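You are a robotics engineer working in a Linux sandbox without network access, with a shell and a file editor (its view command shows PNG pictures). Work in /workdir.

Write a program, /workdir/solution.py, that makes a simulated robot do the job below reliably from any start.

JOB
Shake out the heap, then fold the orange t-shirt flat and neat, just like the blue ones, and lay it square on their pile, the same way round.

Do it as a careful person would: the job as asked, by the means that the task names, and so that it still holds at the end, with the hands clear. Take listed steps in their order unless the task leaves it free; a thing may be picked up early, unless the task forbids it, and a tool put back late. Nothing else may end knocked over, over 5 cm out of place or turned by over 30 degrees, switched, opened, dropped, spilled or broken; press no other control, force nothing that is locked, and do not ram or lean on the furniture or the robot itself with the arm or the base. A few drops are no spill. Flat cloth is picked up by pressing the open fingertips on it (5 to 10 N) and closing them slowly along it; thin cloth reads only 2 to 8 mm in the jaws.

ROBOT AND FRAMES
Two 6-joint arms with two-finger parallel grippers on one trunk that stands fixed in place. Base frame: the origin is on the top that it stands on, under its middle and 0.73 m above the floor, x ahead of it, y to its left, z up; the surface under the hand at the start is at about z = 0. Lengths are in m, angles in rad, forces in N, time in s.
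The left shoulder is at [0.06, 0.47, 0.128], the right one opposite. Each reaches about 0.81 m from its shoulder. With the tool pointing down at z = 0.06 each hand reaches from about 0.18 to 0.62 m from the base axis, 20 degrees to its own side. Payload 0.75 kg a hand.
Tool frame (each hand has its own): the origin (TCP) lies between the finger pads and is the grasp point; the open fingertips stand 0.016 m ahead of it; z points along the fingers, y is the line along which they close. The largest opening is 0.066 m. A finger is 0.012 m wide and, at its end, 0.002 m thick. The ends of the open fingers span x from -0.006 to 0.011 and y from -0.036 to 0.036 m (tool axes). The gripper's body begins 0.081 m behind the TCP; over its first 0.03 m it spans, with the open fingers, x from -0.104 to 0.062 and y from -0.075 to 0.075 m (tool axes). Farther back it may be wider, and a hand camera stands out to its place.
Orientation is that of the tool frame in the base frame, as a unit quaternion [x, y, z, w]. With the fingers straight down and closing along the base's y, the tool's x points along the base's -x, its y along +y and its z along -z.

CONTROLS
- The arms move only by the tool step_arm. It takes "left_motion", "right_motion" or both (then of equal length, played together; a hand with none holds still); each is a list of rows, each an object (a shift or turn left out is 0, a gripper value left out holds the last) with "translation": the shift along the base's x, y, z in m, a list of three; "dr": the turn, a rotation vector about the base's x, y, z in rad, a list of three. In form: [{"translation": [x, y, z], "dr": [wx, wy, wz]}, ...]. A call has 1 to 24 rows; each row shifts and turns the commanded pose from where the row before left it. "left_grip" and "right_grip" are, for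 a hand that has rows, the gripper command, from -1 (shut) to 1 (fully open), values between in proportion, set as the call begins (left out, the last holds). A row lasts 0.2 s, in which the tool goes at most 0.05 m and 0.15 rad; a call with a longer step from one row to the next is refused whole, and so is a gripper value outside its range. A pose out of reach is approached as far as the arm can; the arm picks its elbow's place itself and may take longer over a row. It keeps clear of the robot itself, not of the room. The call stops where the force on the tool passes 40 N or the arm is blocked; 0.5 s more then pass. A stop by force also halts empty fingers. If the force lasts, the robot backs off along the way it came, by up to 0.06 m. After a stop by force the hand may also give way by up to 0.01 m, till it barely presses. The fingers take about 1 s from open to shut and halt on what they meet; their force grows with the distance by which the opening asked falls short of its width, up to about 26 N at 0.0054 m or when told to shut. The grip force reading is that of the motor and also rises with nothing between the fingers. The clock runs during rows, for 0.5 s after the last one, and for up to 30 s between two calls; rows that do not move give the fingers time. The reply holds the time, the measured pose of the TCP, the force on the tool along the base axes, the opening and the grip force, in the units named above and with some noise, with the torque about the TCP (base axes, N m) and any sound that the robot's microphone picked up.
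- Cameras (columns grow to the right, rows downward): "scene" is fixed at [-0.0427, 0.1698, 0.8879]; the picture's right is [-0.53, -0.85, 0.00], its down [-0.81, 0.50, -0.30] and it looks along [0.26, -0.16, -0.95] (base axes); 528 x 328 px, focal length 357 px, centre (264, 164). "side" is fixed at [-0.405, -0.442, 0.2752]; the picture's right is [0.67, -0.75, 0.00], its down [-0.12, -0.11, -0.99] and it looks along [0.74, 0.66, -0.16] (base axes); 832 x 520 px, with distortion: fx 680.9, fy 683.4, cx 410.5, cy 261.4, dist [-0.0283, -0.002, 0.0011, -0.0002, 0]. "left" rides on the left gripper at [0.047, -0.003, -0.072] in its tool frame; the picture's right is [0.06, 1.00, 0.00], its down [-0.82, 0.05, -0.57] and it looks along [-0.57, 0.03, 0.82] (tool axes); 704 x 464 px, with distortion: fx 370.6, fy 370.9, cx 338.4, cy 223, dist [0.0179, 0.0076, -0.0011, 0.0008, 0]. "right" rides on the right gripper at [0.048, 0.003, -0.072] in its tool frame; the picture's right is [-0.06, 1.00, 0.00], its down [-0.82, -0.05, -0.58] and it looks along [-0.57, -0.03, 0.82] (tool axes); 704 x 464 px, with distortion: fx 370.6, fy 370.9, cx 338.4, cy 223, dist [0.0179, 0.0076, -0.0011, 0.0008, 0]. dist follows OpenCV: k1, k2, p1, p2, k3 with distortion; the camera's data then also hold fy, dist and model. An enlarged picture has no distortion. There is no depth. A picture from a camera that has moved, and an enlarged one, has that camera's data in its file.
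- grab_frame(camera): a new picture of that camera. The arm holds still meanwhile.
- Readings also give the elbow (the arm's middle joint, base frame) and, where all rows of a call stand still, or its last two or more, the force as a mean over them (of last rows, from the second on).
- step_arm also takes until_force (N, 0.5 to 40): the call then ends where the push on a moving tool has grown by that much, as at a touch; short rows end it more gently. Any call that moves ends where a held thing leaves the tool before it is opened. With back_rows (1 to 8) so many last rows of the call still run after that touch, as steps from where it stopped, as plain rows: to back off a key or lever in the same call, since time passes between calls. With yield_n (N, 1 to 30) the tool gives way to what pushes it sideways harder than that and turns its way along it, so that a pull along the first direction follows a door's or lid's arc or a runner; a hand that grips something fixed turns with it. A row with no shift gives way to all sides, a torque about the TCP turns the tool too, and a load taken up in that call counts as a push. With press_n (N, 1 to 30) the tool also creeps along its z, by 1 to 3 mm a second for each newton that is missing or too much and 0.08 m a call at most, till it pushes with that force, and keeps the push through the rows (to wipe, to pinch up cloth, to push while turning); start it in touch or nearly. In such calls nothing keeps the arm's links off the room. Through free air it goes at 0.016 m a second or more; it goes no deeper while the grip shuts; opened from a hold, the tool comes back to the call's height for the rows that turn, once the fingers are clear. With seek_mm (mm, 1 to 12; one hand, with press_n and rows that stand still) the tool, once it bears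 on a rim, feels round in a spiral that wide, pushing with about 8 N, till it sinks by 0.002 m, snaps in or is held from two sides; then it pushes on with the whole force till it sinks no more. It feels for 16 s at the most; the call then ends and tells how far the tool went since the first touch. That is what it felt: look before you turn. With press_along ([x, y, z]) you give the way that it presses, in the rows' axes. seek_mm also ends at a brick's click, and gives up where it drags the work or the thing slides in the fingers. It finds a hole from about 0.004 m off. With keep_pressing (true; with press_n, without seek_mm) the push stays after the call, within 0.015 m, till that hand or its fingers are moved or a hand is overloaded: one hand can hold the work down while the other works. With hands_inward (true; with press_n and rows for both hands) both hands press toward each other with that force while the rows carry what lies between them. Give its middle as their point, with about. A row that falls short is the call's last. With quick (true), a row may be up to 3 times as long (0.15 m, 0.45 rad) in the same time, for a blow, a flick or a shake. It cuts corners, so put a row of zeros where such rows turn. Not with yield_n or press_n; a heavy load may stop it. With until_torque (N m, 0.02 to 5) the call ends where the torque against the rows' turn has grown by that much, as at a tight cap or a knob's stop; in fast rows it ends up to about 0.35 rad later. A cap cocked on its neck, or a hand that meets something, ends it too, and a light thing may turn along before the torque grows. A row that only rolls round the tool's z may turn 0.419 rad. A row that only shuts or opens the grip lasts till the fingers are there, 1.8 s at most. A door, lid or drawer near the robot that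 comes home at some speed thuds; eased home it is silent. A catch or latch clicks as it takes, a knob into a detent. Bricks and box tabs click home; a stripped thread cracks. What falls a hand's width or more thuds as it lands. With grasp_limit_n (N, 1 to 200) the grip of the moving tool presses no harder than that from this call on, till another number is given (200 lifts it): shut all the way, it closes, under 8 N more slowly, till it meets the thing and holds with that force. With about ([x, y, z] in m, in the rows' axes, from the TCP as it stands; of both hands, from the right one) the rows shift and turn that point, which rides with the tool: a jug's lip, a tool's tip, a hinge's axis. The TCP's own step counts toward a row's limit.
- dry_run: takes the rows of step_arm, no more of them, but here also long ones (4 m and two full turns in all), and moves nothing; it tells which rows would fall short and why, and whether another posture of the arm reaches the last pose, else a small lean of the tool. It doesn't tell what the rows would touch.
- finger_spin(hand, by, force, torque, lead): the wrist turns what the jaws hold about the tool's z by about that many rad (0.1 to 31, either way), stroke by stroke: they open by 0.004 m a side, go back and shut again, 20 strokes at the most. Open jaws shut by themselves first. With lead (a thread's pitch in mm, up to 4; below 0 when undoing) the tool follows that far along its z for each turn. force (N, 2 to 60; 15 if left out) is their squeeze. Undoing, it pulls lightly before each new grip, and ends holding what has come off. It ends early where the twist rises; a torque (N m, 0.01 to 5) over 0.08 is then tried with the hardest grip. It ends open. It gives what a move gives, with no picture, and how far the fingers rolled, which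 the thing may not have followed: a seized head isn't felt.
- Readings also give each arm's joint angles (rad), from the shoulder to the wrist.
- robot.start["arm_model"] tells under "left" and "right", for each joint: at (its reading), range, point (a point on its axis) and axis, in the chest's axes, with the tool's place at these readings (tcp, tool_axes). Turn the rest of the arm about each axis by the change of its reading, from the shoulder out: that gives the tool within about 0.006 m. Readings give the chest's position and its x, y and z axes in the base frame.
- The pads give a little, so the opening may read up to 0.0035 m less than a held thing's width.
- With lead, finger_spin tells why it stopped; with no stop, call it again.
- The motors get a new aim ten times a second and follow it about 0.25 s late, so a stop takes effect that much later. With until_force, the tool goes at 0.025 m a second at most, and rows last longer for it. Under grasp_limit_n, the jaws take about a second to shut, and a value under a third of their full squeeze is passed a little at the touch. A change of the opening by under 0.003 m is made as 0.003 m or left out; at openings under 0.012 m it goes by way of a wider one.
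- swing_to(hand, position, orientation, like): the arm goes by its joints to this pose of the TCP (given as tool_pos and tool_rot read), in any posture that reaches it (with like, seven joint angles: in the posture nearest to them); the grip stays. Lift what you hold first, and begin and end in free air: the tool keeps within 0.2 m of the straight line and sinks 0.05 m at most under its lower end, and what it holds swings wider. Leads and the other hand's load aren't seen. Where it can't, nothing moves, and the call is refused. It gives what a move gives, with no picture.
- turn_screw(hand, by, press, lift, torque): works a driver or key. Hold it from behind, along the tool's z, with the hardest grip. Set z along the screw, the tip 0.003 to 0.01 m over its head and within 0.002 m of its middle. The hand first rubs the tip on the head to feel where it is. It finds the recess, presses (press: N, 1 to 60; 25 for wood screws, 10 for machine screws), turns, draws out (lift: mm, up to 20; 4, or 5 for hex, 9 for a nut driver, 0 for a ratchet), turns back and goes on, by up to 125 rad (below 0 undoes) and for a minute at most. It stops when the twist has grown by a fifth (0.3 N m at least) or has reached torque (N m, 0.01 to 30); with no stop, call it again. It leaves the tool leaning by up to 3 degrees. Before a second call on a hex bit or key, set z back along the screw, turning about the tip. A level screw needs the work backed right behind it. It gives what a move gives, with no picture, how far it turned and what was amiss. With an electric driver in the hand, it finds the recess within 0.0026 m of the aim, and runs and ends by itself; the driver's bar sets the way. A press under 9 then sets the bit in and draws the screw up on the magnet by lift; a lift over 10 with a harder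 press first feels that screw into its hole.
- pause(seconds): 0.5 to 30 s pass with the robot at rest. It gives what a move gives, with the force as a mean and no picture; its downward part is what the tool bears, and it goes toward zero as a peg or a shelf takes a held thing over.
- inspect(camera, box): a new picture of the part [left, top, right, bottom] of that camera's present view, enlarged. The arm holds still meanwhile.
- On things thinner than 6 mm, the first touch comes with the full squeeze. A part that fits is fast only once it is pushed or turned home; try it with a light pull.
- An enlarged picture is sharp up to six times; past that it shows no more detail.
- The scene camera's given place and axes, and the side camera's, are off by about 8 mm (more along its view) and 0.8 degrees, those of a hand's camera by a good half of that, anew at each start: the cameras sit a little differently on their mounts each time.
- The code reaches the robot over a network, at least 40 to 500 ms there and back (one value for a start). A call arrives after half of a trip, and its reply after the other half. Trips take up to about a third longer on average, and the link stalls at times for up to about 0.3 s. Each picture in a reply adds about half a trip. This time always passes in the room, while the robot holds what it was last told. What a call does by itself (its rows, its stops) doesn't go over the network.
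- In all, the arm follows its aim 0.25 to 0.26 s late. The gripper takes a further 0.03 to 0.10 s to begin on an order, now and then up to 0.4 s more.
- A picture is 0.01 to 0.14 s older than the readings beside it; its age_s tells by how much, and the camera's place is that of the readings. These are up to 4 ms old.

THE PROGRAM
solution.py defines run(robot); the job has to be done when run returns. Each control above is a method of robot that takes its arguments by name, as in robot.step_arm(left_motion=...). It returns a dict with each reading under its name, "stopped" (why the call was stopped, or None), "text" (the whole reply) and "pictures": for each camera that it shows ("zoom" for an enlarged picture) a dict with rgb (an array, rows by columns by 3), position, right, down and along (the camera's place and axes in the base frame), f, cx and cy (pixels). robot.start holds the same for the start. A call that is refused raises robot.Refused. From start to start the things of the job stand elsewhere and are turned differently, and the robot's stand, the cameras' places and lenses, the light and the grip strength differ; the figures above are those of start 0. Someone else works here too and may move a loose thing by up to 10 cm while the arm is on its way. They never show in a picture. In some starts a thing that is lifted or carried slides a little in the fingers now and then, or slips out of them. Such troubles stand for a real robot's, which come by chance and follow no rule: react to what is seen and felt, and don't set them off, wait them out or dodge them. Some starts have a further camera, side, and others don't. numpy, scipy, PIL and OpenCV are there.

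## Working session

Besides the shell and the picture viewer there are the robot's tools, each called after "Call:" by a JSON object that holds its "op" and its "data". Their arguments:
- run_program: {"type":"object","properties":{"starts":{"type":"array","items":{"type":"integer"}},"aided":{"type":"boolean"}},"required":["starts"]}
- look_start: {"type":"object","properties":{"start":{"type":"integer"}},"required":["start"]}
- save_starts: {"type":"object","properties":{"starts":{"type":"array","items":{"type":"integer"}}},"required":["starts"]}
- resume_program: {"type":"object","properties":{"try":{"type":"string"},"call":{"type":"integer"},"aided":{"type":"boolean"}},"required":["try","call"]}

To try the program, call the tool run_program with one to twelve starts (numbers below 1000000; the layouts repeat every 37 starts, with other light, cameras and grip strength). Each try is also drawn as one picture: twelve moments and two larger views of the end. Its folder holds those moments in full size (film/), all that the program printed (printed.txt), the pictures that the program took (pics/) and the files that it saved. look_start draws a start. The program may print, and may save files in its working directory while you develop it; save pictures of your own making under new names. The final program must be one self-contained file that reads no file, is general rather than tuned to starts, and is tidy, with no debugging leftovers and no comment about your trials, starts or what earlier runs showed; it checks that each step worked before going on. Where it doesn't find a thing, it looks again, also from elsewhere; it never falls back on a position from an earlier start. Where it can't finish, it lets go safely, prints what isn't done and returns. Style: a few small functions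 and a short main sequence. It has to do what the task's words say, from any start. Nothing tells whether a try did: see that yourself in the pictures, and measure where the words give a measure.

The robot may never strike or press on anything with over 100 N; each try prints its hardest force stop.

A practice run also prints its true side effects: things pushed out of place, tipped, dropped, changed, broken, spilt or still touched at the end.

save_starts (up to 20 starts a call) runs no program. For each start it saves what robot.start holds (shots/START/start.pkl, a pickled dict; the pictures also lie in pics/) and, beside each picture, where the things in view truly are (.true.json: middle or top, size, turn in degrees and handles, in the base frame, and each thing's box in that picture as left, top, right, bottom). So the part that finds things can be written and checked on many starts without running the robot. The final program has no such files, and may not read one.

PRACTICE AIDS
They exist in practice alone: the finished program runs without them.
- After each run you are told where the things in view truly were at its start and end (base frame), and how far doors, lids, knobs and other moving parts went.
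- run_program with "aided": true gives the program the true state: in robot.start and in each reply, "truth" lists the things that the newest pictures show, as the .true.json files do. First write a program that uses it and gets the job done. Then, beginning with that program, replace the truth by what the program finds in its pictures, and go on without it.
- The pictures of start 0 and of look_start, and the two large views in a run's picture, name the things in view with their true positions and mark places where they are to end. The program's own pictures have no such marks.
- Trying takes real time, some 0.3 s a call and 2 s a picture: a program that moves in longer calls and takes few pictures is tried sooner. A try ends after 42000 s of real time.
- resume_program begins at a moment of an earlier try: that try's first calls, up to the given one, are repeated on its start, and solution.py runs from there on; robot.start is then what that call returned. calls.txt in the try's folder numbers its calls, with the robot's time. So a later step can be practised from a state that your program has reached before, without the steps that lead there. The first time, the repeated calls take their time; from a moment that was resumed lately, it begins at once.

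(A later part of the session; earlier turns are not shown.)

```bash
cd /workdir && ls runs | tail -14 && ls keep | head -30 && wc -l dev/job.py && sed -n 1,330p dev/job.py
```

```text
040_start7
040_start8
041_start0
041_start10
041_start15
041_start16
041_start18
041_start2
041_start20
041_start24
041_start26
041_start3
041_start5
041_start7
040_start0
040_start1
040_start10
040_start15
040_start16
040_start2
040_start22
040_start3
040_start5
040_start6
040_start7
040_start8
041_start0
041_start10
041_start15
041_start16
041_start18
041_start2
041_start20
041_start24
041_start26
041_start3
041_start5
041_start7
950 dev/job.py
"""Shake out the orange t-shirt, fold it like the blue ones and lay it on their pile."""
from collections import namedtuple
from contextlib import suppress

import cv2
import numpy as np
from numpy.linalg import norm
from scipy import ndimage, stats
from scipy.spatial.transform import Rotation

HANDS = ("left", "right")
OTHER = {"left": "right", "right": "left"}
SIDE = {"left": 1.0, "right": -1.0}
SHOULDER = {h: np.array([0.06, 0.47 * SIDE[h], 0.128]) for h in HANDS}
LIMB, WRIST_REACH, WRIST_BEND, WRIST_ROLL, HAND_LENGTH, TIP, FULL_GAP = 0.303, 0.58, (0.18, 2.0), 2.8, 0.216, 0.016, 0.066

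# Pictures are resampled onto this map of the table.
CELL = 0.002
GRID = np.stack(np.meshgrid(np.arange(0.9, -0.2, -CELL), np.arange(0.6, -0.5, -CELL), indexing="ij"), -1)

# The flat shirt, as (across, toward the hem) from its middle.
HALF_WIDTH, PILE_TOP, RUN_UP = 0.102, 0.053, 0.34
HALF = np.array([(0.03, -0.222), (0.058, -0.236), (0.16, -0.191), (0.268, -0.128), (0.215, -0.031),
                 (0.173, -0.041), (0.173, 0.236)])
OUTLINE = np.vstack([HALF, HALF[::-1] * (-1, 1)])
HOLDS = np.array([(0.16, 0.22), (0.246, -0.122)])  # hem corner, sleeve tip
FARTHEST, SKEW = 0.81, {"left": 0.65, "right": -0.25}  # of the hands that lay the folded shirt down
FOLDED = np.array([(0.06, -0.109), (0.1, -0.094), (0.101, 0.05), (0.095, 0.115)])


class Setback(Exception):
    """A step did not work out."""


def note(*a): pass


def require(condition, complaint):
    if not condition:
        raise Setback(complaint)


# ---------------------------------------------------------------- geometry

def at(xy, z):
    return np.array([xy[0], xy[1], z])


def direction(v):
    return np.arctan2(v[1], v[0])


def heading(angle):
    return np.stack([np.cos(angle), np.sin(angle)], -1)


def turned(points, angle):
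    return points[..., :1] * heading(angle) + points[..., 1:] * heading(angle + np.pi / 2)


def reach(hand, xy):
    return norm(xy - SHOULDER[hand][:2], axis=-1)


def along(polygon, step):
    return np.vstack([np.linspace(p, q, 1 + int(norm(q - p) / step), endpoint=False)
                      for p, q in zip(polygon, np.roll(polygon, -1, 0))])


class Site(namedtuple("Site", "middle angle hem_hand")):
    """A shirt lying crosswise before the robot, its hem toward one hand."""

    def point(self, away, toward_hem):
        return self.middle + turned(np.array([away, toward_hem * SIDE[self.hem_hand]]), self.angle)

    def local(self, xy):
        return turned(xy - self.middle, -self.angle) * (1, SIDE[self.hem_hand])

    def distance(self):
        return np.sum(self.middle * heading(self.angle), -1)

    def yaw(self, hand):
        return self.angle - SIDE[hand] * np.pi / 2

    def holds(self):
        return zip((self.hem_hand, OTHER[self.hem_hand]), HOLDS)


# ---------------------------------------------------------------- pictures

def cells(points):
    return np.rint((GRID[0, 0] - points) / CELL).astype(np.int32)


def sample(field, points):
    i = np.clip(cells(points), 0, np.array(field.shape) - 1)
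    return field[i[..., 0], i[..., 1]]


def filled(polygon):
    return cv2.fillPoly(np.zeros(GRID.shape[:2], np.uint8), [cells(polygon)[:, ::-1].copy()], 1) > 0


def depth_in(mask):
    """Distance from the mask's edge, positive inside."""
    inside, outside = (cv2.distanceTransform(m.astype(np.uint8), cv2.DIST_L2, 5).clip(0.5, 999) for m in (mask, ~mask))
    return (inside - outside) * CELL


def grown(mask, by):
    return depth_in(mask) > -by


def area(mask):
    return mask.sum() * CELL ** 2


def largest(mask):
    labels, count = ndimage.label(ndimage.binary_opening(mask, iterations=2))
    return ndimage.binary_fill_holes(labels == 1 + np.argmax(np.bincount(labels.ravel(), minlength=2)[1:]))


def further_in(mask, xy, by):
    points = GRID[mask]
    distances = norm(points - xy, axis=1)
    return xy + by * heading(direction(points[distances < distances.min() + 0.05].mean(0) - xy))


def project(pic, points):
    d = points - pic["position"]
    depth = np.maximum(d @ pic["along"], 1e-3)
    x, y = d @ pic["right"] / depth, d @ pic["down"] / depth
    k1, k2 = pic.get("dist", (0, 0))[:2]
    r = np.minimum(x * x + y * y, 4)
    k = 1 + r * (k1 + r * k2)
    return np.stack([pic["cx"] + pic["f"] * x * k, pic["cy"] + pic.get("fy", pic["f"]) * y * k], -1)


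def top_view(pic, z=0.005, part=True):
    """The picture (or a part of it) as a map of the plane at height z; black where it shows nothing."""
    uv = project(pic, np.dstack([GRID, np.full(GRID.shape[:2], z)])).astype(np.float32) - 0.5
    return cv2.remap(np.maximum(pic["rgb"], 1) * part, uv[..., 0], uv[..., 1], cv2.INTER_LINEAR)


def channels(view):
    return cv2.GaussianBlur(view.astype(np.float32), (0, 0), 0.7).transpose(2, 0, 1)


def orange(view):
    r, g, b = channels(view)
    return (r > 0.98 * g) & (r > 1.7 * b) & (r > 35)


def blue(view):
    r, g, b = channels(view)
    return (b > 1.45 * r) & (b > 1.17 * g) & (b > 20)


def shows_print(view, cloth):
    r, g, b = channels(view)
    return area((g > 0.72 * r) & (g > 1.5 * b) & grown(cloth, -0.01)) > 2e-4


def free_table(view, cloth):
    """The plain surface that the cloth lies on."""
    log = np.log(view.astype(np.float32) + 12)
    slope = np.max([ndimage.gaussian_gradient_magnitude(log[..., c], 1.5) for c in range(3)], 0)
    plain = ((slope < 0.03) | grown(cloth, 0.022)) & view.any(2)
    labels, _ = ndimage.label(ndimage.binary_opening(plain, iterations=4))
    return grown(grown(labels == np.bincount(labels[cloth]).argmax(), 0.012), -0.006)


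# ---------------------------------------------------------------- the shirt's outline
# A fit is (x, y, turn, fold normal, fold distance): the flat shirt, folded over along at most one line.

MAP_MIDDLE = GRID.mean((0, 1))
PATTERN = depth_in(filled(OUTLINE + MAP_MIDDLE))
RIM = along(OUTLINE, 0.03)


def past_fold(fit, q):
    normal = heading(fit[..., 3:4])
    return q[..., :1] * normal[..., :1] + q[..., 1:] * normal[..., 1:] - fit[..., None, 4:], normal


def placed(fit, q):
    d, normal = past_fold(fit, q)
    return turned(q - 2 * np.maximum(d, 0) * normal, fit[..., 2:3]) + fit[..., None, :2]


def fit_depth(fit, points):
    q = turned(points - fit[..., None, :2], -fit[..., 2:3])
    d, normal = past_fold(fit, q)
    layers = sample(PATTERN, q + MAP_MIDDLE), sample(PATTERN, q - 2 * d * normal + MAP_MIDDLE)
    return np.minimum(-d[..., 0], np.maximum(*layers))


def search(cost, seeds, spread, breadth=300, rounds=50):
    """Minimise cost by shrinking random steps from the best of the seeds."""
    rng, costs = np.random.default_rng(0), cost(seeds)
    for keep, scale in zip(np.geomspace(breadth, 6, rounds).astype(int), np.geomspace(1, 0.05, rounds)):
        seeds, costs = seeds[np.argsort(costs)[:keep]], np.sort(costs)[:keep]
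        trials = seeds + rng.normal(size=(max(3, breadth // keep), *seeds.shape)) * spread * scale
        trials, costs = np.vstack([seeds[None], trials]), np.vstack([costs, cost(trials)])
        seeds, costs = trials[costs.argmin(0), np.arange(len(seeds))], costs.min(0)
    return seeds[costs.argmin()], costs.min()


def misfit(*distances):
    return sum(np.log1p((d / 0.008) ** 2).mean(-1) for d in distances)


def edge_points(mask, hidden):
    """Points picked at random from the visible part of the mask's edge."""
    return np.random.default_rng(0).permutation(GRID[mask & ~ndimage.binary_erosion(mask) & ~grown(hidden & ~mask, 0.006)])[:200]


def fit_shirt(cloth, hidden, site=None, fold=1.0):
    """The best fit to the cloth's silhouette; given a site, that of a shirt lying about there, its near side folded at fold."""
    edge, outside = edge_points(cloth, hidden)[:130], np.maximum(-depth_in(cloth | hidden), 0)
    require(len(edge) > 50, "too little of the shirt's edge is in view")

    def cost(fit):
        return misfit(fit_depth(fit, edge), sample(outside, placed(fit, RIM)))
    if site:
        guesses = (np.array([[*site.middle, site.angle + flip + turn, np.pi - flip, fold] for turn in np.linspace(-0.4, 0.4, 61)]) for flip in (0, np.pi))
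        fits = [search(cost, seeds, [0.02, 0.02, 0.08, 0.06, 0.012], 60) for seeds in guesses]
        return min(fits, key=lambda f: f[1] + 0.3 * (site_of(f[0]).hem_hand != site.hem_hand))
    seeds = np.random.default_rng(0).uniform([-0.04, -0.04, 0, 0, 0], [0.04, 0.04, 2 * np.pi, 2 * np.pi, 0.55], (12000, 5))
    seeds[:, 4] **= 2
    seeds[:, :2] += GRID[cloth].mean(0) - placed(seeds, 0.75 * RIM).mean(1)
    return search(cost, seeds, [0.02, 0.02, 0.15, 0.2, 0.025], 700)


def flaw(cloth, hidden, fit, cost):
    """How far the cloth is from lying as flat as the fit (1 is good enough), and whether more so at the hem."""
    missing = np.maximum(-sample(depth_in(cloth | hidden), placed(fit, RIM)), 0)
    return max(cost / 0.35, missing[abs(RIM[:, 0]) < 0.13].max() / 0.014), missing @ np.sign(RIM[:, 1] - 0.03) > 0


def site_of(fit):
    return Site(fit[:2], np.arctan(np.tan(fit[2])), "left" if np.cos(fit[2]) > 0 else "right")


# ---------------------------------------------------------------- the table

def aligned(pic, edge, guess):
    """The turn of the camera, close to the guess, that brings the cloth's edge in its picture onto these points."""
    view, place = top_view(pic, part=pic["clear"]), pic["position"]
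    rays = np.c_[edge, np.full(len(edge), 0.005)] - place
    depth = depth_in(orange(view))

    def shown(turn):
        d = rays - np.cross(turn[..., None, :], rays)
        return place[:2] + d[..., :2] * rays[:, 2:] / d[..., 2:]
    rays = rays[sample(depth_in(view.any(2)), shown(guess)) > 0.03]
    if len(rays) < 15:
        return guess
    seeds = guess + np.random.default_rng(0).normal(0, 0.04, (1500, 3))
    return search(lambda turn: misfit(sample(depth, shown(turn))) + 30 * np.sum((turn - guess) ** 2, -1), seeds, 0.015, 60, 25)[0]


def blended(view, extra):
    """The view, with what it misses taken from the extra one."""
    valid = grown(extra.any(2), -0.006)
    both = valid & view.any(2)
    weight = np.where(valid, np.clip(depth_in(view.any(2)) / 0.03, 0, 1), 1)[..., None]
    return weight * view + (1 - weight) * extra * np.median(view[both] / np.maximum(extra[both], 1), 0)


class Table:
    """A map of the table from the scene camera, filled in from a hand's camera where that shows too little."""

    def __init__(self, arms):
        self.arms, self.turns, self.clutter = arms, {h: np.zeros(3) for h in HANDS}, GRID[..., 0] < -0.03
        heap, view = self.look(whole=True)
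        self.clutter = grown(orange(view) & ~grown(heap, 0.016), 0.004)
        self.seen = depth_in(view.any(2))
        self.free = free_table(view, heap)
        self.room = np.min([depth_in(self.free | (self.seen < 0.012)), norm(GRID, axis=2) - 0.05,
                            *(reach(h, GRID) - 0.11 for h in HANDS)], 0)
        self.shaking_site = self.best_site(self.lacks_to_shake, "left")
        self.sites = {h: self.best_site(self.lacks_to_fold, h) for h in HANDS}

    def look(self, whole=False):
        """The cloth's mask and the map."""
        view = top_view(self.arms.robot.grab_frame(camera="scene")["pictures"]["scene"])
        cloth, unseen = largest(orange(view) & ~self.clutter), ~view.any(2)
        wanted = grown(cloth, 0.01) | (whole or area(cloth) < 0.003) & (norm(GRID - (0.22, 0), axis=2) < 0.22)
        for hand in HANDS:
            if area(wanted & unseen & (SIDE[hand] * GRID[..., 1] > 0)) > 0.0004 and not self.arms.holds(hand):
                view = blended(view, self.from_above(hand, edge_points(cloth, unseen)))
                cloth, unseen = largest(orange(view) & ~self.clutter), ~view.any(2)
        require(area(cloth) > 0.003, "the orange shirt is not in view")
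        return cloth, view

    def from_above(self, hand, edge):
        arms, side = self.arms, SIDE[hand]
        with suppress(Setback):
            arms.go({hand: [arms.pose(hand, (0.34, 0.31 * side) - arms.offset[hand], 0.5, -3.1 * side, (0.68, -0.3 * side))]}, FULL_GAP, 0.1)
        pic = arms.picture(hand)
        arms.go({hand: [arms.parked(hand)]}, step=0.1)
        self.turns[hand] = aligned(pic, edge, self.turns[hand])
        note("turn", hand, self.turns[hand].round(3))
        pic.update({axis: Rotation.from_rotvec(self.turns[hand]).apply(pic[axis]) for axis in ("right", "down", "along")})
        return top_view(pic, part=pic["clear"])

    def hidden(self, cloth, view):
        """Where the map tells nothing of the cloth: off the free table, out of view or under an arm."""
        return grown(~self.free | (view.max(2) < 0.6 * np.median(view[self.free & ~cloth & view.any(2)])), 0.006)

    def best_site(self, lacks, hem_hand):
        def cost(p):
            return np.sum(np.maximum(list(lacks(Site(p[..., :2], p[..., 2], hem_hand))), 0) ** 2, 0) + 1e-3 * p[..., 2] ** 2
        seeds = np.random.default_rng(0).uniform([0.1, -0.2, -0.8], [0.4, 0.2, 0.8], (2000, 3))
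        p, c = search(cost, seeds, [0.01, 0.01, 0.05], 40, 20)
        note("site", hem_hand, p.round(3), round(c * 1000, 1))
        return Site(p[:2], p[2], hem_hand)

    def cramped(self, site, outline, ends):
        """By how much a shirt laid at the site lacks room or view, and the hands that lay it lack room or reach."""
        for q in outline:
            yield from (0.3 * (0.03 - sample(field, site.point(*q))) for field in (self.room, self.seen))
        for hand, (a, b) in ends:
            end = site.point(a, b)
            yield from (4 * (0.2 - reach(hand, end)), 4 * (0.15 - norm(end, axis=-1)), 0.4 * (0.05 - end[..., 0]),
                        0.5 * (reach(hand, site.point(RUN_UP, b)) - 0.66))

    def lacks_to_shake(self, site):
        yield from self.cramped(site, along(np.array([(-0.13, -0.27), (0.19, -0.1), (0.19, 0.1), (-0.13, 0.27)]), 0.06),
```

```bash
cd /workdir && sed -n 330,700p dev/job.py
```

```text
        yield from self.cramped(site, along(np.array([(-0.13, -0.27), (0.19, -0.1), (0.19, 0.1), (-0.13, 0.27)]), 0.06),
                                [("left", (-0.11, 0.24)), ("right", (-0.11, -0.24))])
        yield from (9 * (0.18 - site.distance()), 0.2 * (site.distance() - 0.22))
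        for hand in HANDS:
            sleeve = site.point(0.18, -0.03 * SIDE[hand])
            yield from (2 * (0.04 - sample(self.room, sleeve)), 2 * (reach(hand, sleeve) - 0.66))

    def lacks_to_fold(self, site):
        yield from self.cramped(site, RIM[RIM[:, 0] > -0.18][::2], [(h, (0.02 - a, b)) for h, (a, b) in site.holds()])
        yield from (0.02 - sample(self.room, site.point(a, b)) for a in (-0.11, 0.11) for b in np.linspace(-0.23, 0.23, 14))
        for hand, q in site.holds():
            yield from (4 * (0.035 - sample(self.room, site.point(*q))), reach(hand, site.point(*q)) - 0.56)
        yield from (3 * (reach(site.hem_hand, site.point(0.1, -0.18)) - 0.69),
                    3 * (reach(OTHER[site.hem_hand], site.point(0.08, 0.22)) - 0.72), 9 * (0.2 - site.distance()))

    def hold_near(self, cloth, hand, xy, depth=0.013):
        """The spot just inside the cloth's edge that the hand can pinch nearest to xy, and how far off it is."""
        points = GRID[cloth]
        misses = norm(points - xy, axis=1) + 2 * abs(depth_in(cloth)[cloth] - depth) + ~self.can_pinch(hand, points)
        return points[misses.argmin()], misses.min()

    def can_pinch(self, hand, xy):
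        return (sample(self.room, xy) > 0.005) & (abs(reach(hand, xy + self.arms.offset[hand]) - 0.445) < 0.275) & (norm(xy, axis=-1) > 0.11)


# ---------------------------------------------------------------- the arms
# A pose is (x, y, z, yaw, tilt x, tilt y): the fingertips' place, the heading across which they close,
# and the way and angle by which the fingers lean from straight down.

def tilted(tilt):
    return Rotation.from_rotvec(tilt @ np.array([(0, -1, 0), (1, 0, 0)]))


def fingers(tilt):
    return tilted(tilt).apply([0, 0, -1])


def moved(pose, by):
    return pose + np.pad(by, (0, 6 - len(by)))


def within_reach(arm, yaw, tilt):
    """The yaw and tilt nearest to those asked with which the fingertips get to arm from the shoulder."""
    leans, outward = np.linspace(-1, 2, 301), heading(direction(arm))
    tilts = np.multiply(tilt, np.clip((0.77 - norm(arm)) / 0.05, 0, 1)) + leans[:, None] * outward
    wrists = arm - HAND_LENGTH * fingers(tilts)
    span = norm(wrists, axis=1)
    slopes = np.arccos(wrists[:, 2] / span) + np.arccos(np.minimum(span / (2 * LIMB), 1))
    bends = np.pi - np.sum(tilts * heading(direction(wrists.T)), 1) - slopes
    i = np.argmin(np.maximum(span - WRIST_REACH, 0) + abs(bends - np.clip(bends, *WRIST_BEND)) + 0.055 * abs(leans))
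    _, elbow_axis, forearm = Rotation.from_euler("ZY", [direction(wrists[i]), slopes[i]]).as_matrix().T
    wrist_axis = tilted(-tilts[i]).apply(np.cross(forearm, fingers(tilts[i])) + 0.1 * elbow_axis)
    unrolled = direction([wrist_axis[1], -wrist_axis[0]])
    return unrolled if yaw is None else np.clip(yaw, unrolled - WRIST_ROLL, unrolled + WRIST_ROLL), *tilts[i]


def steps_between(start, end, count):
    """The TCP's shifts and turns along the way from one pose to another."""
    poses = np.linspace(start, end, count + 1)
    turns = tilted(poses[:, 4:]) * Rotation.from_rotvec(poses[:, 3:4] * (0, 0, 1))
    return np.diff(poses[:, :3] - TIP * fingers(poses[:, 4:]), axis=0), (turns[1:] * turns[:-1].inv()).as_rotvec()


class Arms:
    """Both arms, moved by the places of their fingertips."""

    def __init__(self, robot):
        self.robot, self.now = robot, robot.start
        self.aim = {h: self.measured(h) for h in HANDS}
        self.offset = {h: np.zeros(2) for h in HANDS}  # from the scene camera's map to each hand's own

    def measured(self, hand):
        turn, joints = Rotation.from_quat(self.now[hand + "_tool_rot"]), self.now[hand + "_joint angles"]
        ahead = turn.apply([0, 0, 1])
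        tilt = np.arctan2(norm(ahead[:2]), -ahead[2]) * heading(direction(ahead))
        yaw = np.unwrap([SIDE[hand] * (joints[-1] - joints[0]), direction((tilted(-tilt) * turn).apply([-1, 0, 0]))])[1]
        return np.array([*self.now[hand + "_tool_pos"] + TIP * ahead, yaw, *tilt])

    def tip(self, hand):
        return self.measured(hand)[:3] - at(self.offset[hand], 0)

    def holds(self, hand, least=0.0004):
        return least < self.now[hand + "_finger_gap"] < 0.025

    def pose(self, hand, xy, z, yaw=None, tilt=(0, 0)):
        tip = at(xy + self.offset[hand], z)
        return np.array([*tip, *within_reach(tip - SHOULDER[hand], yaw, tilt)])

    def withdrawn(self, hand, by):
        return moved(self.aim[hand], -by * fingers(self.aim[hand][4:]))

    def shifted(self, hand, by):
        x, y, z, yaw, *tilt = moved(self.aim[hand], by)
        return self.pose(hand, (x, y) - self.offset[hand], z, yaw, tilt)

    def parked(self, hand):
        return self.pose(hand, (0.29, 0.42 * SIDE[hand]), 0.18)

    def call(self, rows, ends, gap, **options):
        grips = {} if gap is None else {h + "_grip": 2 * gap / FULL_GAP - 1 for h in rows}
        self.now = self.robot.step_arm(**{h + "_motion": r for h, r in rows.items()}, **grips, **options)
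        for h, end in ends.items():
            pose = self.measured(h)
            sag = 0.01 if rows[h][-1]["translation"][2] < -0.01 else 0.05  # friction holds a rising arm low
            lag = np.clip(end - pose, (-0.01, -0.01, -0.01, -0.1, -0.1, -0.1), (0.01, 0.01, sag, 0.1, 0.1, 0.1))
            if "press_n" in options:
                lag[2] = -0.006
            self.aim[h] = pose if self.now["stopped"] else pose + lag
        require(not self.now["stopped"], self.now["stopped"])
        require(all(norm((ends[h] - self.aim[h])[:2]) < 0.03 for h in ends), "an arm fell short of its aim")

    def go(self, paths, gap=None, step=0.049, **options):
        """Lead each hand through its list of poses, the hands keeping time with each other."""
        rows, poses = {h: [] for h in paths}, {h: [self.aim[h]] for h in paths}
        for i in range(max(map(len, paths.values()))):
            legs = {h: (poses[h][-1], path[min(i, len(path) - 1)]) for h, path in paths.items()}
            longest = 8 * norm([steps_between(*leg, 8) for leg in legs.values()], axis=3).max((0, 2))
            count = 1 + int(max(longest / (step, max(0.145, 3 * step))))
            for h, leg in legs.items():
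                rows[h] += [{"translation": d.tolist(), "dr": w.tolist()} for d, w in zip(*steps_between(*leg, count))]
                poses[h] += list(np.linspace(*leg, count + 1)[1:])
        if step > 0.05:
            options["quick"] = True
        for i in range(0, max(map(len, rows.values())), 24):
            self.call({h: rows[h][i:i + 24] for h in paths}, {h: poses[h][:i + 25][-1] for h in paths}, gap, **options)

    def carry(self, paths, **options):
        self.go(paths, **options)
        require(all(map(self.holds, paths)), "the cloth slipped from the fingers")

    def settle(self, poses):
        """Make up for what the soft joints have left of the way to these poses."""
        self.carry({h: 2 * [moved(self.aim[h], np.clip(pose - self.measured(h), -0.02, 0.02)[:3])] for h, pose in poses.items()})

    def let_go(self, hands=HANDS, gap=0.035, brush=None):
        """Open the fingers and draw them back, or on by the shift brush to wipe the held edge flat; then park."""
        paths = {}
        for h in hands:
            back = -fingers(self.aim[h][4:])
            clear = 0.04 * back if brush is None else at(brush, 0.012)
            paths[h] = [self.shifted(h, by) for by in (0.001 * back, 0.002 * back, clear / 2, clear, clear + 0.01 * back + (0, 0, 0.06))] + [self.parked(h)]
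        self.go(paths, gap, 0.09)

    def picture(self, hand):
        """The hand camera's picture, with a mask of the part that is clear of the fingers."""
        pic = dict(self.robot.grab_frame(camera=hand)["pictures"][hand])
        u, v = project(pic, self.measured(hand)[:3])
        rows, columns = np.indices(pic["rgb"].shape[:2])[..., None]
        between = (5 * self.now[hand + "_finger_gap"] - 0.06) * pic["f"] + 0.3 * np.maximum(rows - v, 0)
        return {**pic, "clear": (rows < v - 0.11 * pic["f"]) | (abs(columns - u) < between)}

    def sight(self, hand, xy, cloth, colour=orange, z=0.005):
        """Match the hand camera's view of the cloth near xy with the map, and so correct that hand's offset."""
        pic = self.picture(hand)
        found = colour(top_view(pic, z))
        known = grown(top_view(pic, z, pic["clear"]).any(2), -0.003) & (norm(GRID - xy - self.offset[hand], axis=2) < 0.08)
        if found[known].sum() < 60:
            return
        steps = np.arange(-0.04, 0.041, CELL)
        shifts = np.stack(np.meshgrid(steps, steps), -1).reshape(-1, 2)
        wrong = (sample(cloth, GRID[known][::3] - self.offset[hand] - shifts[:, None]) != found[known][::3]).mean(1)
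        best = np.argmin(wrong + 30 * np.sum(shifts ** 2, 1))
        slant = (xy + self.offset[hand] - pic["position"][:2]) / (pic["position"][2] - z)
        doubt = np.clip(norm(slant) - 0.7, 0, 1) * (shifts[best] @ slant) / (slant @ slant)  # seen aslant, raised cloth seems farther off
        if wrong[best] < 0.2:
            self.offset[hand] = np.clip(self.offset[hand] + shifts[best] - doubt * slant, -0.05, 0.05)
        note("sight", hand, xy.round(3), self.offset[hand].round(3), round(wrong[best], 3))

    def over(self, hand, spot, z, back=0.0):
        xy, yaw, *tilt = spot
        pose = self.pose(hand, xy, z, yaw, *tilt)
        if reach(hand, xy + self.offset[hand]) > 0.59:  # only fingers that close across their lean both meet the table
            level = self.pose(hand, xy, z)[3]
            pose = self.pose(hand, xy, z, level + np.pi * np.fix((pose[3] - level) / 2.2), *tilt)
        return moved(pose, -back * fingers(pose[4:]))

    def hover(self, spots, gap, z=0.0):
        self.go({h: [self.over(h, s, z + up, 0.05) for up in (0.07, 0.025)] for h, s in spots.items()}, gap, 0.07)

    def press(self, paths, gap=None, step=0.049, force=6):
        self.go(paths, gap, step, press_n=force, press_along=[0, 0, -1])

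    def touch(self, spots, z=0.0):
        """Press the open fingertips on each hand's (place, yaw, tilt)."""
        for slack in (0.0, 0.01):
            low = {h: z + slack + np.interp(reach(h, s[0]), (0.55, 0.72), (0.004, 0.022)) for h, s in spots.items()}
            with suppress(Setback):
                self.go({h: [self.over(h, s, low[h] + 0.03)] for h, s in spots.items()})
                return self.press({h: [self.over(h, s, low[h] + up) for up in [0.012] + 6 * [0]] for h, s in spots.items()})

    def pinch(self, spots, z=0.0):
        """Touch the spots and close the fingers; True if all hold cloth."""
        self.touch(spots, z)
        for _ in range(2):
            with suppress(Setback):
                self.press({h: [self.withdrawn(h, 0.0004 * i) for i in range(1, 6)] for h in spots}, 0)
                break
        return all(map(self.holds, spots))

    def take(self, spots, cloth, gap=0.036, least=0.0004):
        """Pinch the cloth at each hand's spot, again where the jaws hold less than least."""
        for _ in range(3):
            self.hover(spots, gap)
            for h, (xy, *_) in spots.items():
                self.sight(h, xy, cloth)
            self.pinch(spots)
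            spots = {h: (further_in(cloth, xy, 0.004), *rest) for h, (xy, *rest) in spots.items() if not self.holds(h, least)}
            if not spots:
                return True
            self.go({h: [self.withdrawn(h, by) for by in (0.005, 0.012)] for h in spots}, gap)
        return False


# ---------------------------------------------------------------- spreading

def far_tip(table, cloth, hand, origin):
    """A spot just inside that end of the cloth which is farthest from origin."""
    points = GRID[cloth]
    points = points[table.can_pinch(hand, points)]
    require(len(points), "the shirt is out of reach")
    return further_in(cloth, points[norm(points - origin, axis=1).argmax()], 0.016)


def trail(arms, hand, x, length):
    """Let the shirt hang from one hand and draw it out on the table toward that hand's side."""
    y = min(length - 0.33, 0.06)
    way = (-0.08, 0.3), (y, length + 0.03), (y - 0.05, length - 0.05), (-0.2, 0.15), (0.2 - length if length < 0.5 else -0.33, 0.13)
    arms.carry({hand: [arms.pose(hand, (x + 0.04 * (y < -0.3), -y * SIDE[hand]), z) for y, z in way]}, step=0.07)


def take_far_tip(arms, table, hand, origin):
    for _ in range(3):
        cloth, _ = table.look()
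        spot = far_tip(table, cloth, hand, origin)
        note("tip", spot)
        require(norm(spot - arms.tip(OTHER[hand])[:2]) > 0.25, "the shirt hangs bunched up")
        if arms.take({hand: (spot, None)}, cloth, 0.04):
            return
        arms.let_go([hand])
    raise Setback("the end of the shirt could not be picked up")


def lean_back(xy):
    """A tilt that keeps the wrist out in front while the fingertips come close to the robot."""
    return np.clip((xy[0] - 0.1) / HAND_LENGTH, -0.45, 0), 0


def shake_and_lay(arms, ends, far_end, angle):
    """Shake the shirt and draw it onto the table against the heading angle, from far_end to the hands' ends."""
    away = heading(angle)
    drops = {h: (far_end - ends[h]) @ away for h in HANDS}

    def hanging(h, ahead, above):
        return at(ends[h] + (drops[h] + ahead) * away, drops[h] + above)

    def lead(way, step):
        arms.carry({h: [arms.pose(h, p[:2], p[2], angle - SIDE[h] * np.pi / 2, lean_back(p)) for p in way(h)] for h in HANDS}, step=step)
    run_up = max(a for a in np.arange(-0.2, 0.11, 0.01) if a == -0.2 or all(norm(hanging(h, a, 0.04) - SHOULDER[h]) < 0.75 for h in HANDS))
    lead(lambda h: [hanging(h, run_up - 0.16, 0.06)], 0.07)
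    lead(lambda h: [hanging(h, run_up - 0.09 - 0.08 * (i % 2), 0.09 - 0.05 * (i % 2)) for i in range(5)], 0.13)
    lead(lambda h: [hanging(h, run_up, 0.04), hanging(h, run_up, 0.02), at(ends[h] + 0.05 * away, 0.06), at(ends[h], 0.03)], 0.049)


def put_down(arms):
    middle = (arms.tip("left") + arms.tip("right")) / 2
    arms.go({h: [moved(arms.aim[h], at(0.05 * (middle - arms.tip(h)), -0.018))] for h in HANDS})
    arms.let_go()


def loosen(arms, table, cloth, x):
    """Pick up the heap by its middle and draw it out."""
    spot = GRID.reshape(-1, 2)[np.argmax(depth_in(cloth) * table.can_pinch("right", GRID))]
    for z in (0.05, 0):
        arms.hover({"right": (spot, None)}, 0.04, z)
        if arms.pinch({"right": (spot, None)}, z):
            break
    require(arms.holds("right"), "the heap could not be picked up")
    trail(arms, "right", x, 0.38)
    arms.let_go(["right"])


def shake_out(arms, table):
    """Go hand over hand to two far ends of the shirt, shake it between them and lay it down."""
    site, (cloth, _) = table.shaking_site, table.look()
    x = np.clip(site.middle[0] - 0.02, 0.17, 0.21)
    heaped = area(cloth) < 0.05
    if heaped:
        loosen(arms, table, cloth, x)
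    take_far_tip(arms, table, "right", (x, -0.4) if heaped else (-0.5, 0))
    trail(arms, "right", x, 0.53)
    take_far_tip(arms, table, "left", (x, -0.4))
    apart = arms.tip("right") - arms.tip("left")
    span = min(0.52, norm(apart[:2]) + 0.45 * apart[2])
    note("span", round(span, 3))
    shake_and_lay(arms, {h: site.point(-0.11, SIDE[h] * span / 2) for h in HANDS}, site.point(0.24, 0), site.angle)
    put_down(arms)


def open_side(table, cloth, fit, sides=(1, -1)):
    """Spots for both hands, first the hem corner and then the sleeve tip of the side that lies most open, or None."""
    depth, choices = depth_in(cloth), []
    for holds in (HOLDS * (s, 1) for s in sides):
        d, normal = past_fold(fit, holds)
        doubled = np.sum(abs(d[:, 0]) * (sample(PATTERN, holds - 2 * d * normal + MAP_MIDDLE) > -0.01))
        buried = sum(abs(sample(depth, placed(fit, RIM[norm(RIM - q, axis=1) < 0.06]))).mean() for q in holds)
        for hands in (HANDS, HANDS[::-1]):
            spots, misses = zip(*(table.hold_near(cloth, h, p) for h, p in zip(hands, placed(fit, holds))))
            flaw = doubled + buried + sum(misses) + 0.3 * max(0, max(map(reach, hands, spots)) - 0.55)
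            note("side", hands[0], np.round([doubled, buried, flaw], 3), np.round(spots, 3).tolist())
            if flaw < 0.2 and norm(spots[0] - spots[1]) > 0.26:
                choices.append((flaw, {h: (p, direction(q - p)) for h, p, q in zip(hands, spots, spots[::-1])}))
    return min(choices, key=lambda c: c[0])[1] if choices else None


def take_side(arms, table, site, fold):
    """Pinch the hem corner and sleeve of one side; of a shirt laid at a site, the far one. Returns the hem's hand, the fit and its flaw."""
    for _ in range(3):
        cloth, view = table.look()
        if area(cloth) < 0.07:
            break
        hidden = table.hidden(cloth, view) | (site.local(GRID)[..., 0] < -0.08 if site and not fold else False)
        fit, cost = fit_shirt(cloth, hidden, site, fold or 1.0)
        note("fit", fit.round(3).tolist(), round(cost, 2), "area", round(area(cloth), 3), "flaw", round(flaw(cloth, hidden, fit, cost)[0], 2))
        spots = open_side(table, cloth, fit, [SIDE[site_of(fit).hem_hand]] if site else (1, -1))
        if cost > 1.7 or not spots:
            break
        if arms.take(spots, cloth):
            return next(iter(spots)), fit, flaw(cloth, hidden, fit, cost)[0]
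        arms.let_go()
    return None, None, None


def lay_sideways(arms, table, site, tolerance):
    """Lay the shirt, held by one side, at the site. Returns where it lies, and whether flat on its front."""
    holds = np.array([site.point(0.02 - a, b) for a, b in HOLDS])
    squeeze = min(1, (norm(arms.tip("left") - arms.tip("right")) + 0.04) / norm(holds[0] - holds[1]))
    ends = {h: holds.mean(0) + squeeze * (p - holds.mean(0)) for (h, _), p in zip(site.holds(), holds)}
    slant = 0.17  # the hem's hand is held higher, or the shoulders roll in
    for _ in range(3):
        shake_and_lay(arms, ends, site.point(0.265, -0.128), site.angle - slant * SIDE[site.hem_hand])
        cloth, view = table.look()
        hidden = table.hidden(cloth, view) | (site.local(GRID)[..., 0] < -0.1)
        fit, cost = fit_shirt(cloth, hidden, site)
        laid, (rumpled, at_hem) = site_of(fit), flaw(cloth, hidden, fit, cost)
        astray = max(norm(laid.local(arms.tip(h)[:2]) - (0.02 - a, b)) for h, (a, b) in site.holds())
        note("laid", fit.round(3).tolist(), round(cost, 2), "s", round(slant, 2), "flaw", round(rumpled, 2), "astray", round(astray, 3), "print", shows_print(view, cloth))
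        if shows_print(view, cloth) or cost > 1.3 or astray > 0.06:
            break
        if rumpled < tolerance:
            return laid, True
        slant = 0.09 if at_hem else 0.26
    return laid if cost < 1.7 else None, False


# ---------------------------------------------------------------- folding

def crease(table, site, sign):
    """The line (slope and distance from the middle) of the folded edge on one side of the shirt, or None."""
    cloth, view = table.look()
    a, b = site.local(edge_points(cloth, table.hidden(cloth, view))).T
    on = (abs(sign * a - 0.11) < 0.045) & (abs(b - 0.02) < 0.19)
    return stats.theilslopes(sign * a[on], b[on], method="joint")[:2] if on.sum() > 6 and np.ptp(b[on]) > 0.08 else None


def fold_side(arms, table, site, sign, line):
    """Turn the held side of the shirt (the far one if sign is 1) over, until it creases at the distance line from the middle."""
    def pose(hand, a, b, z, turn):
        xy = site.point(sign * a, b)
        return arms.pose(hand, xy, z, site.yaw(hand), sign * max(0.19 * turn, sign * lean_back(xy)[0]) * heading(site.angle))
    ends, paths = {}, {}
    for (h, (held, _)), taken_up in zip(site.holds(), (0.014, 0.025)):
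```

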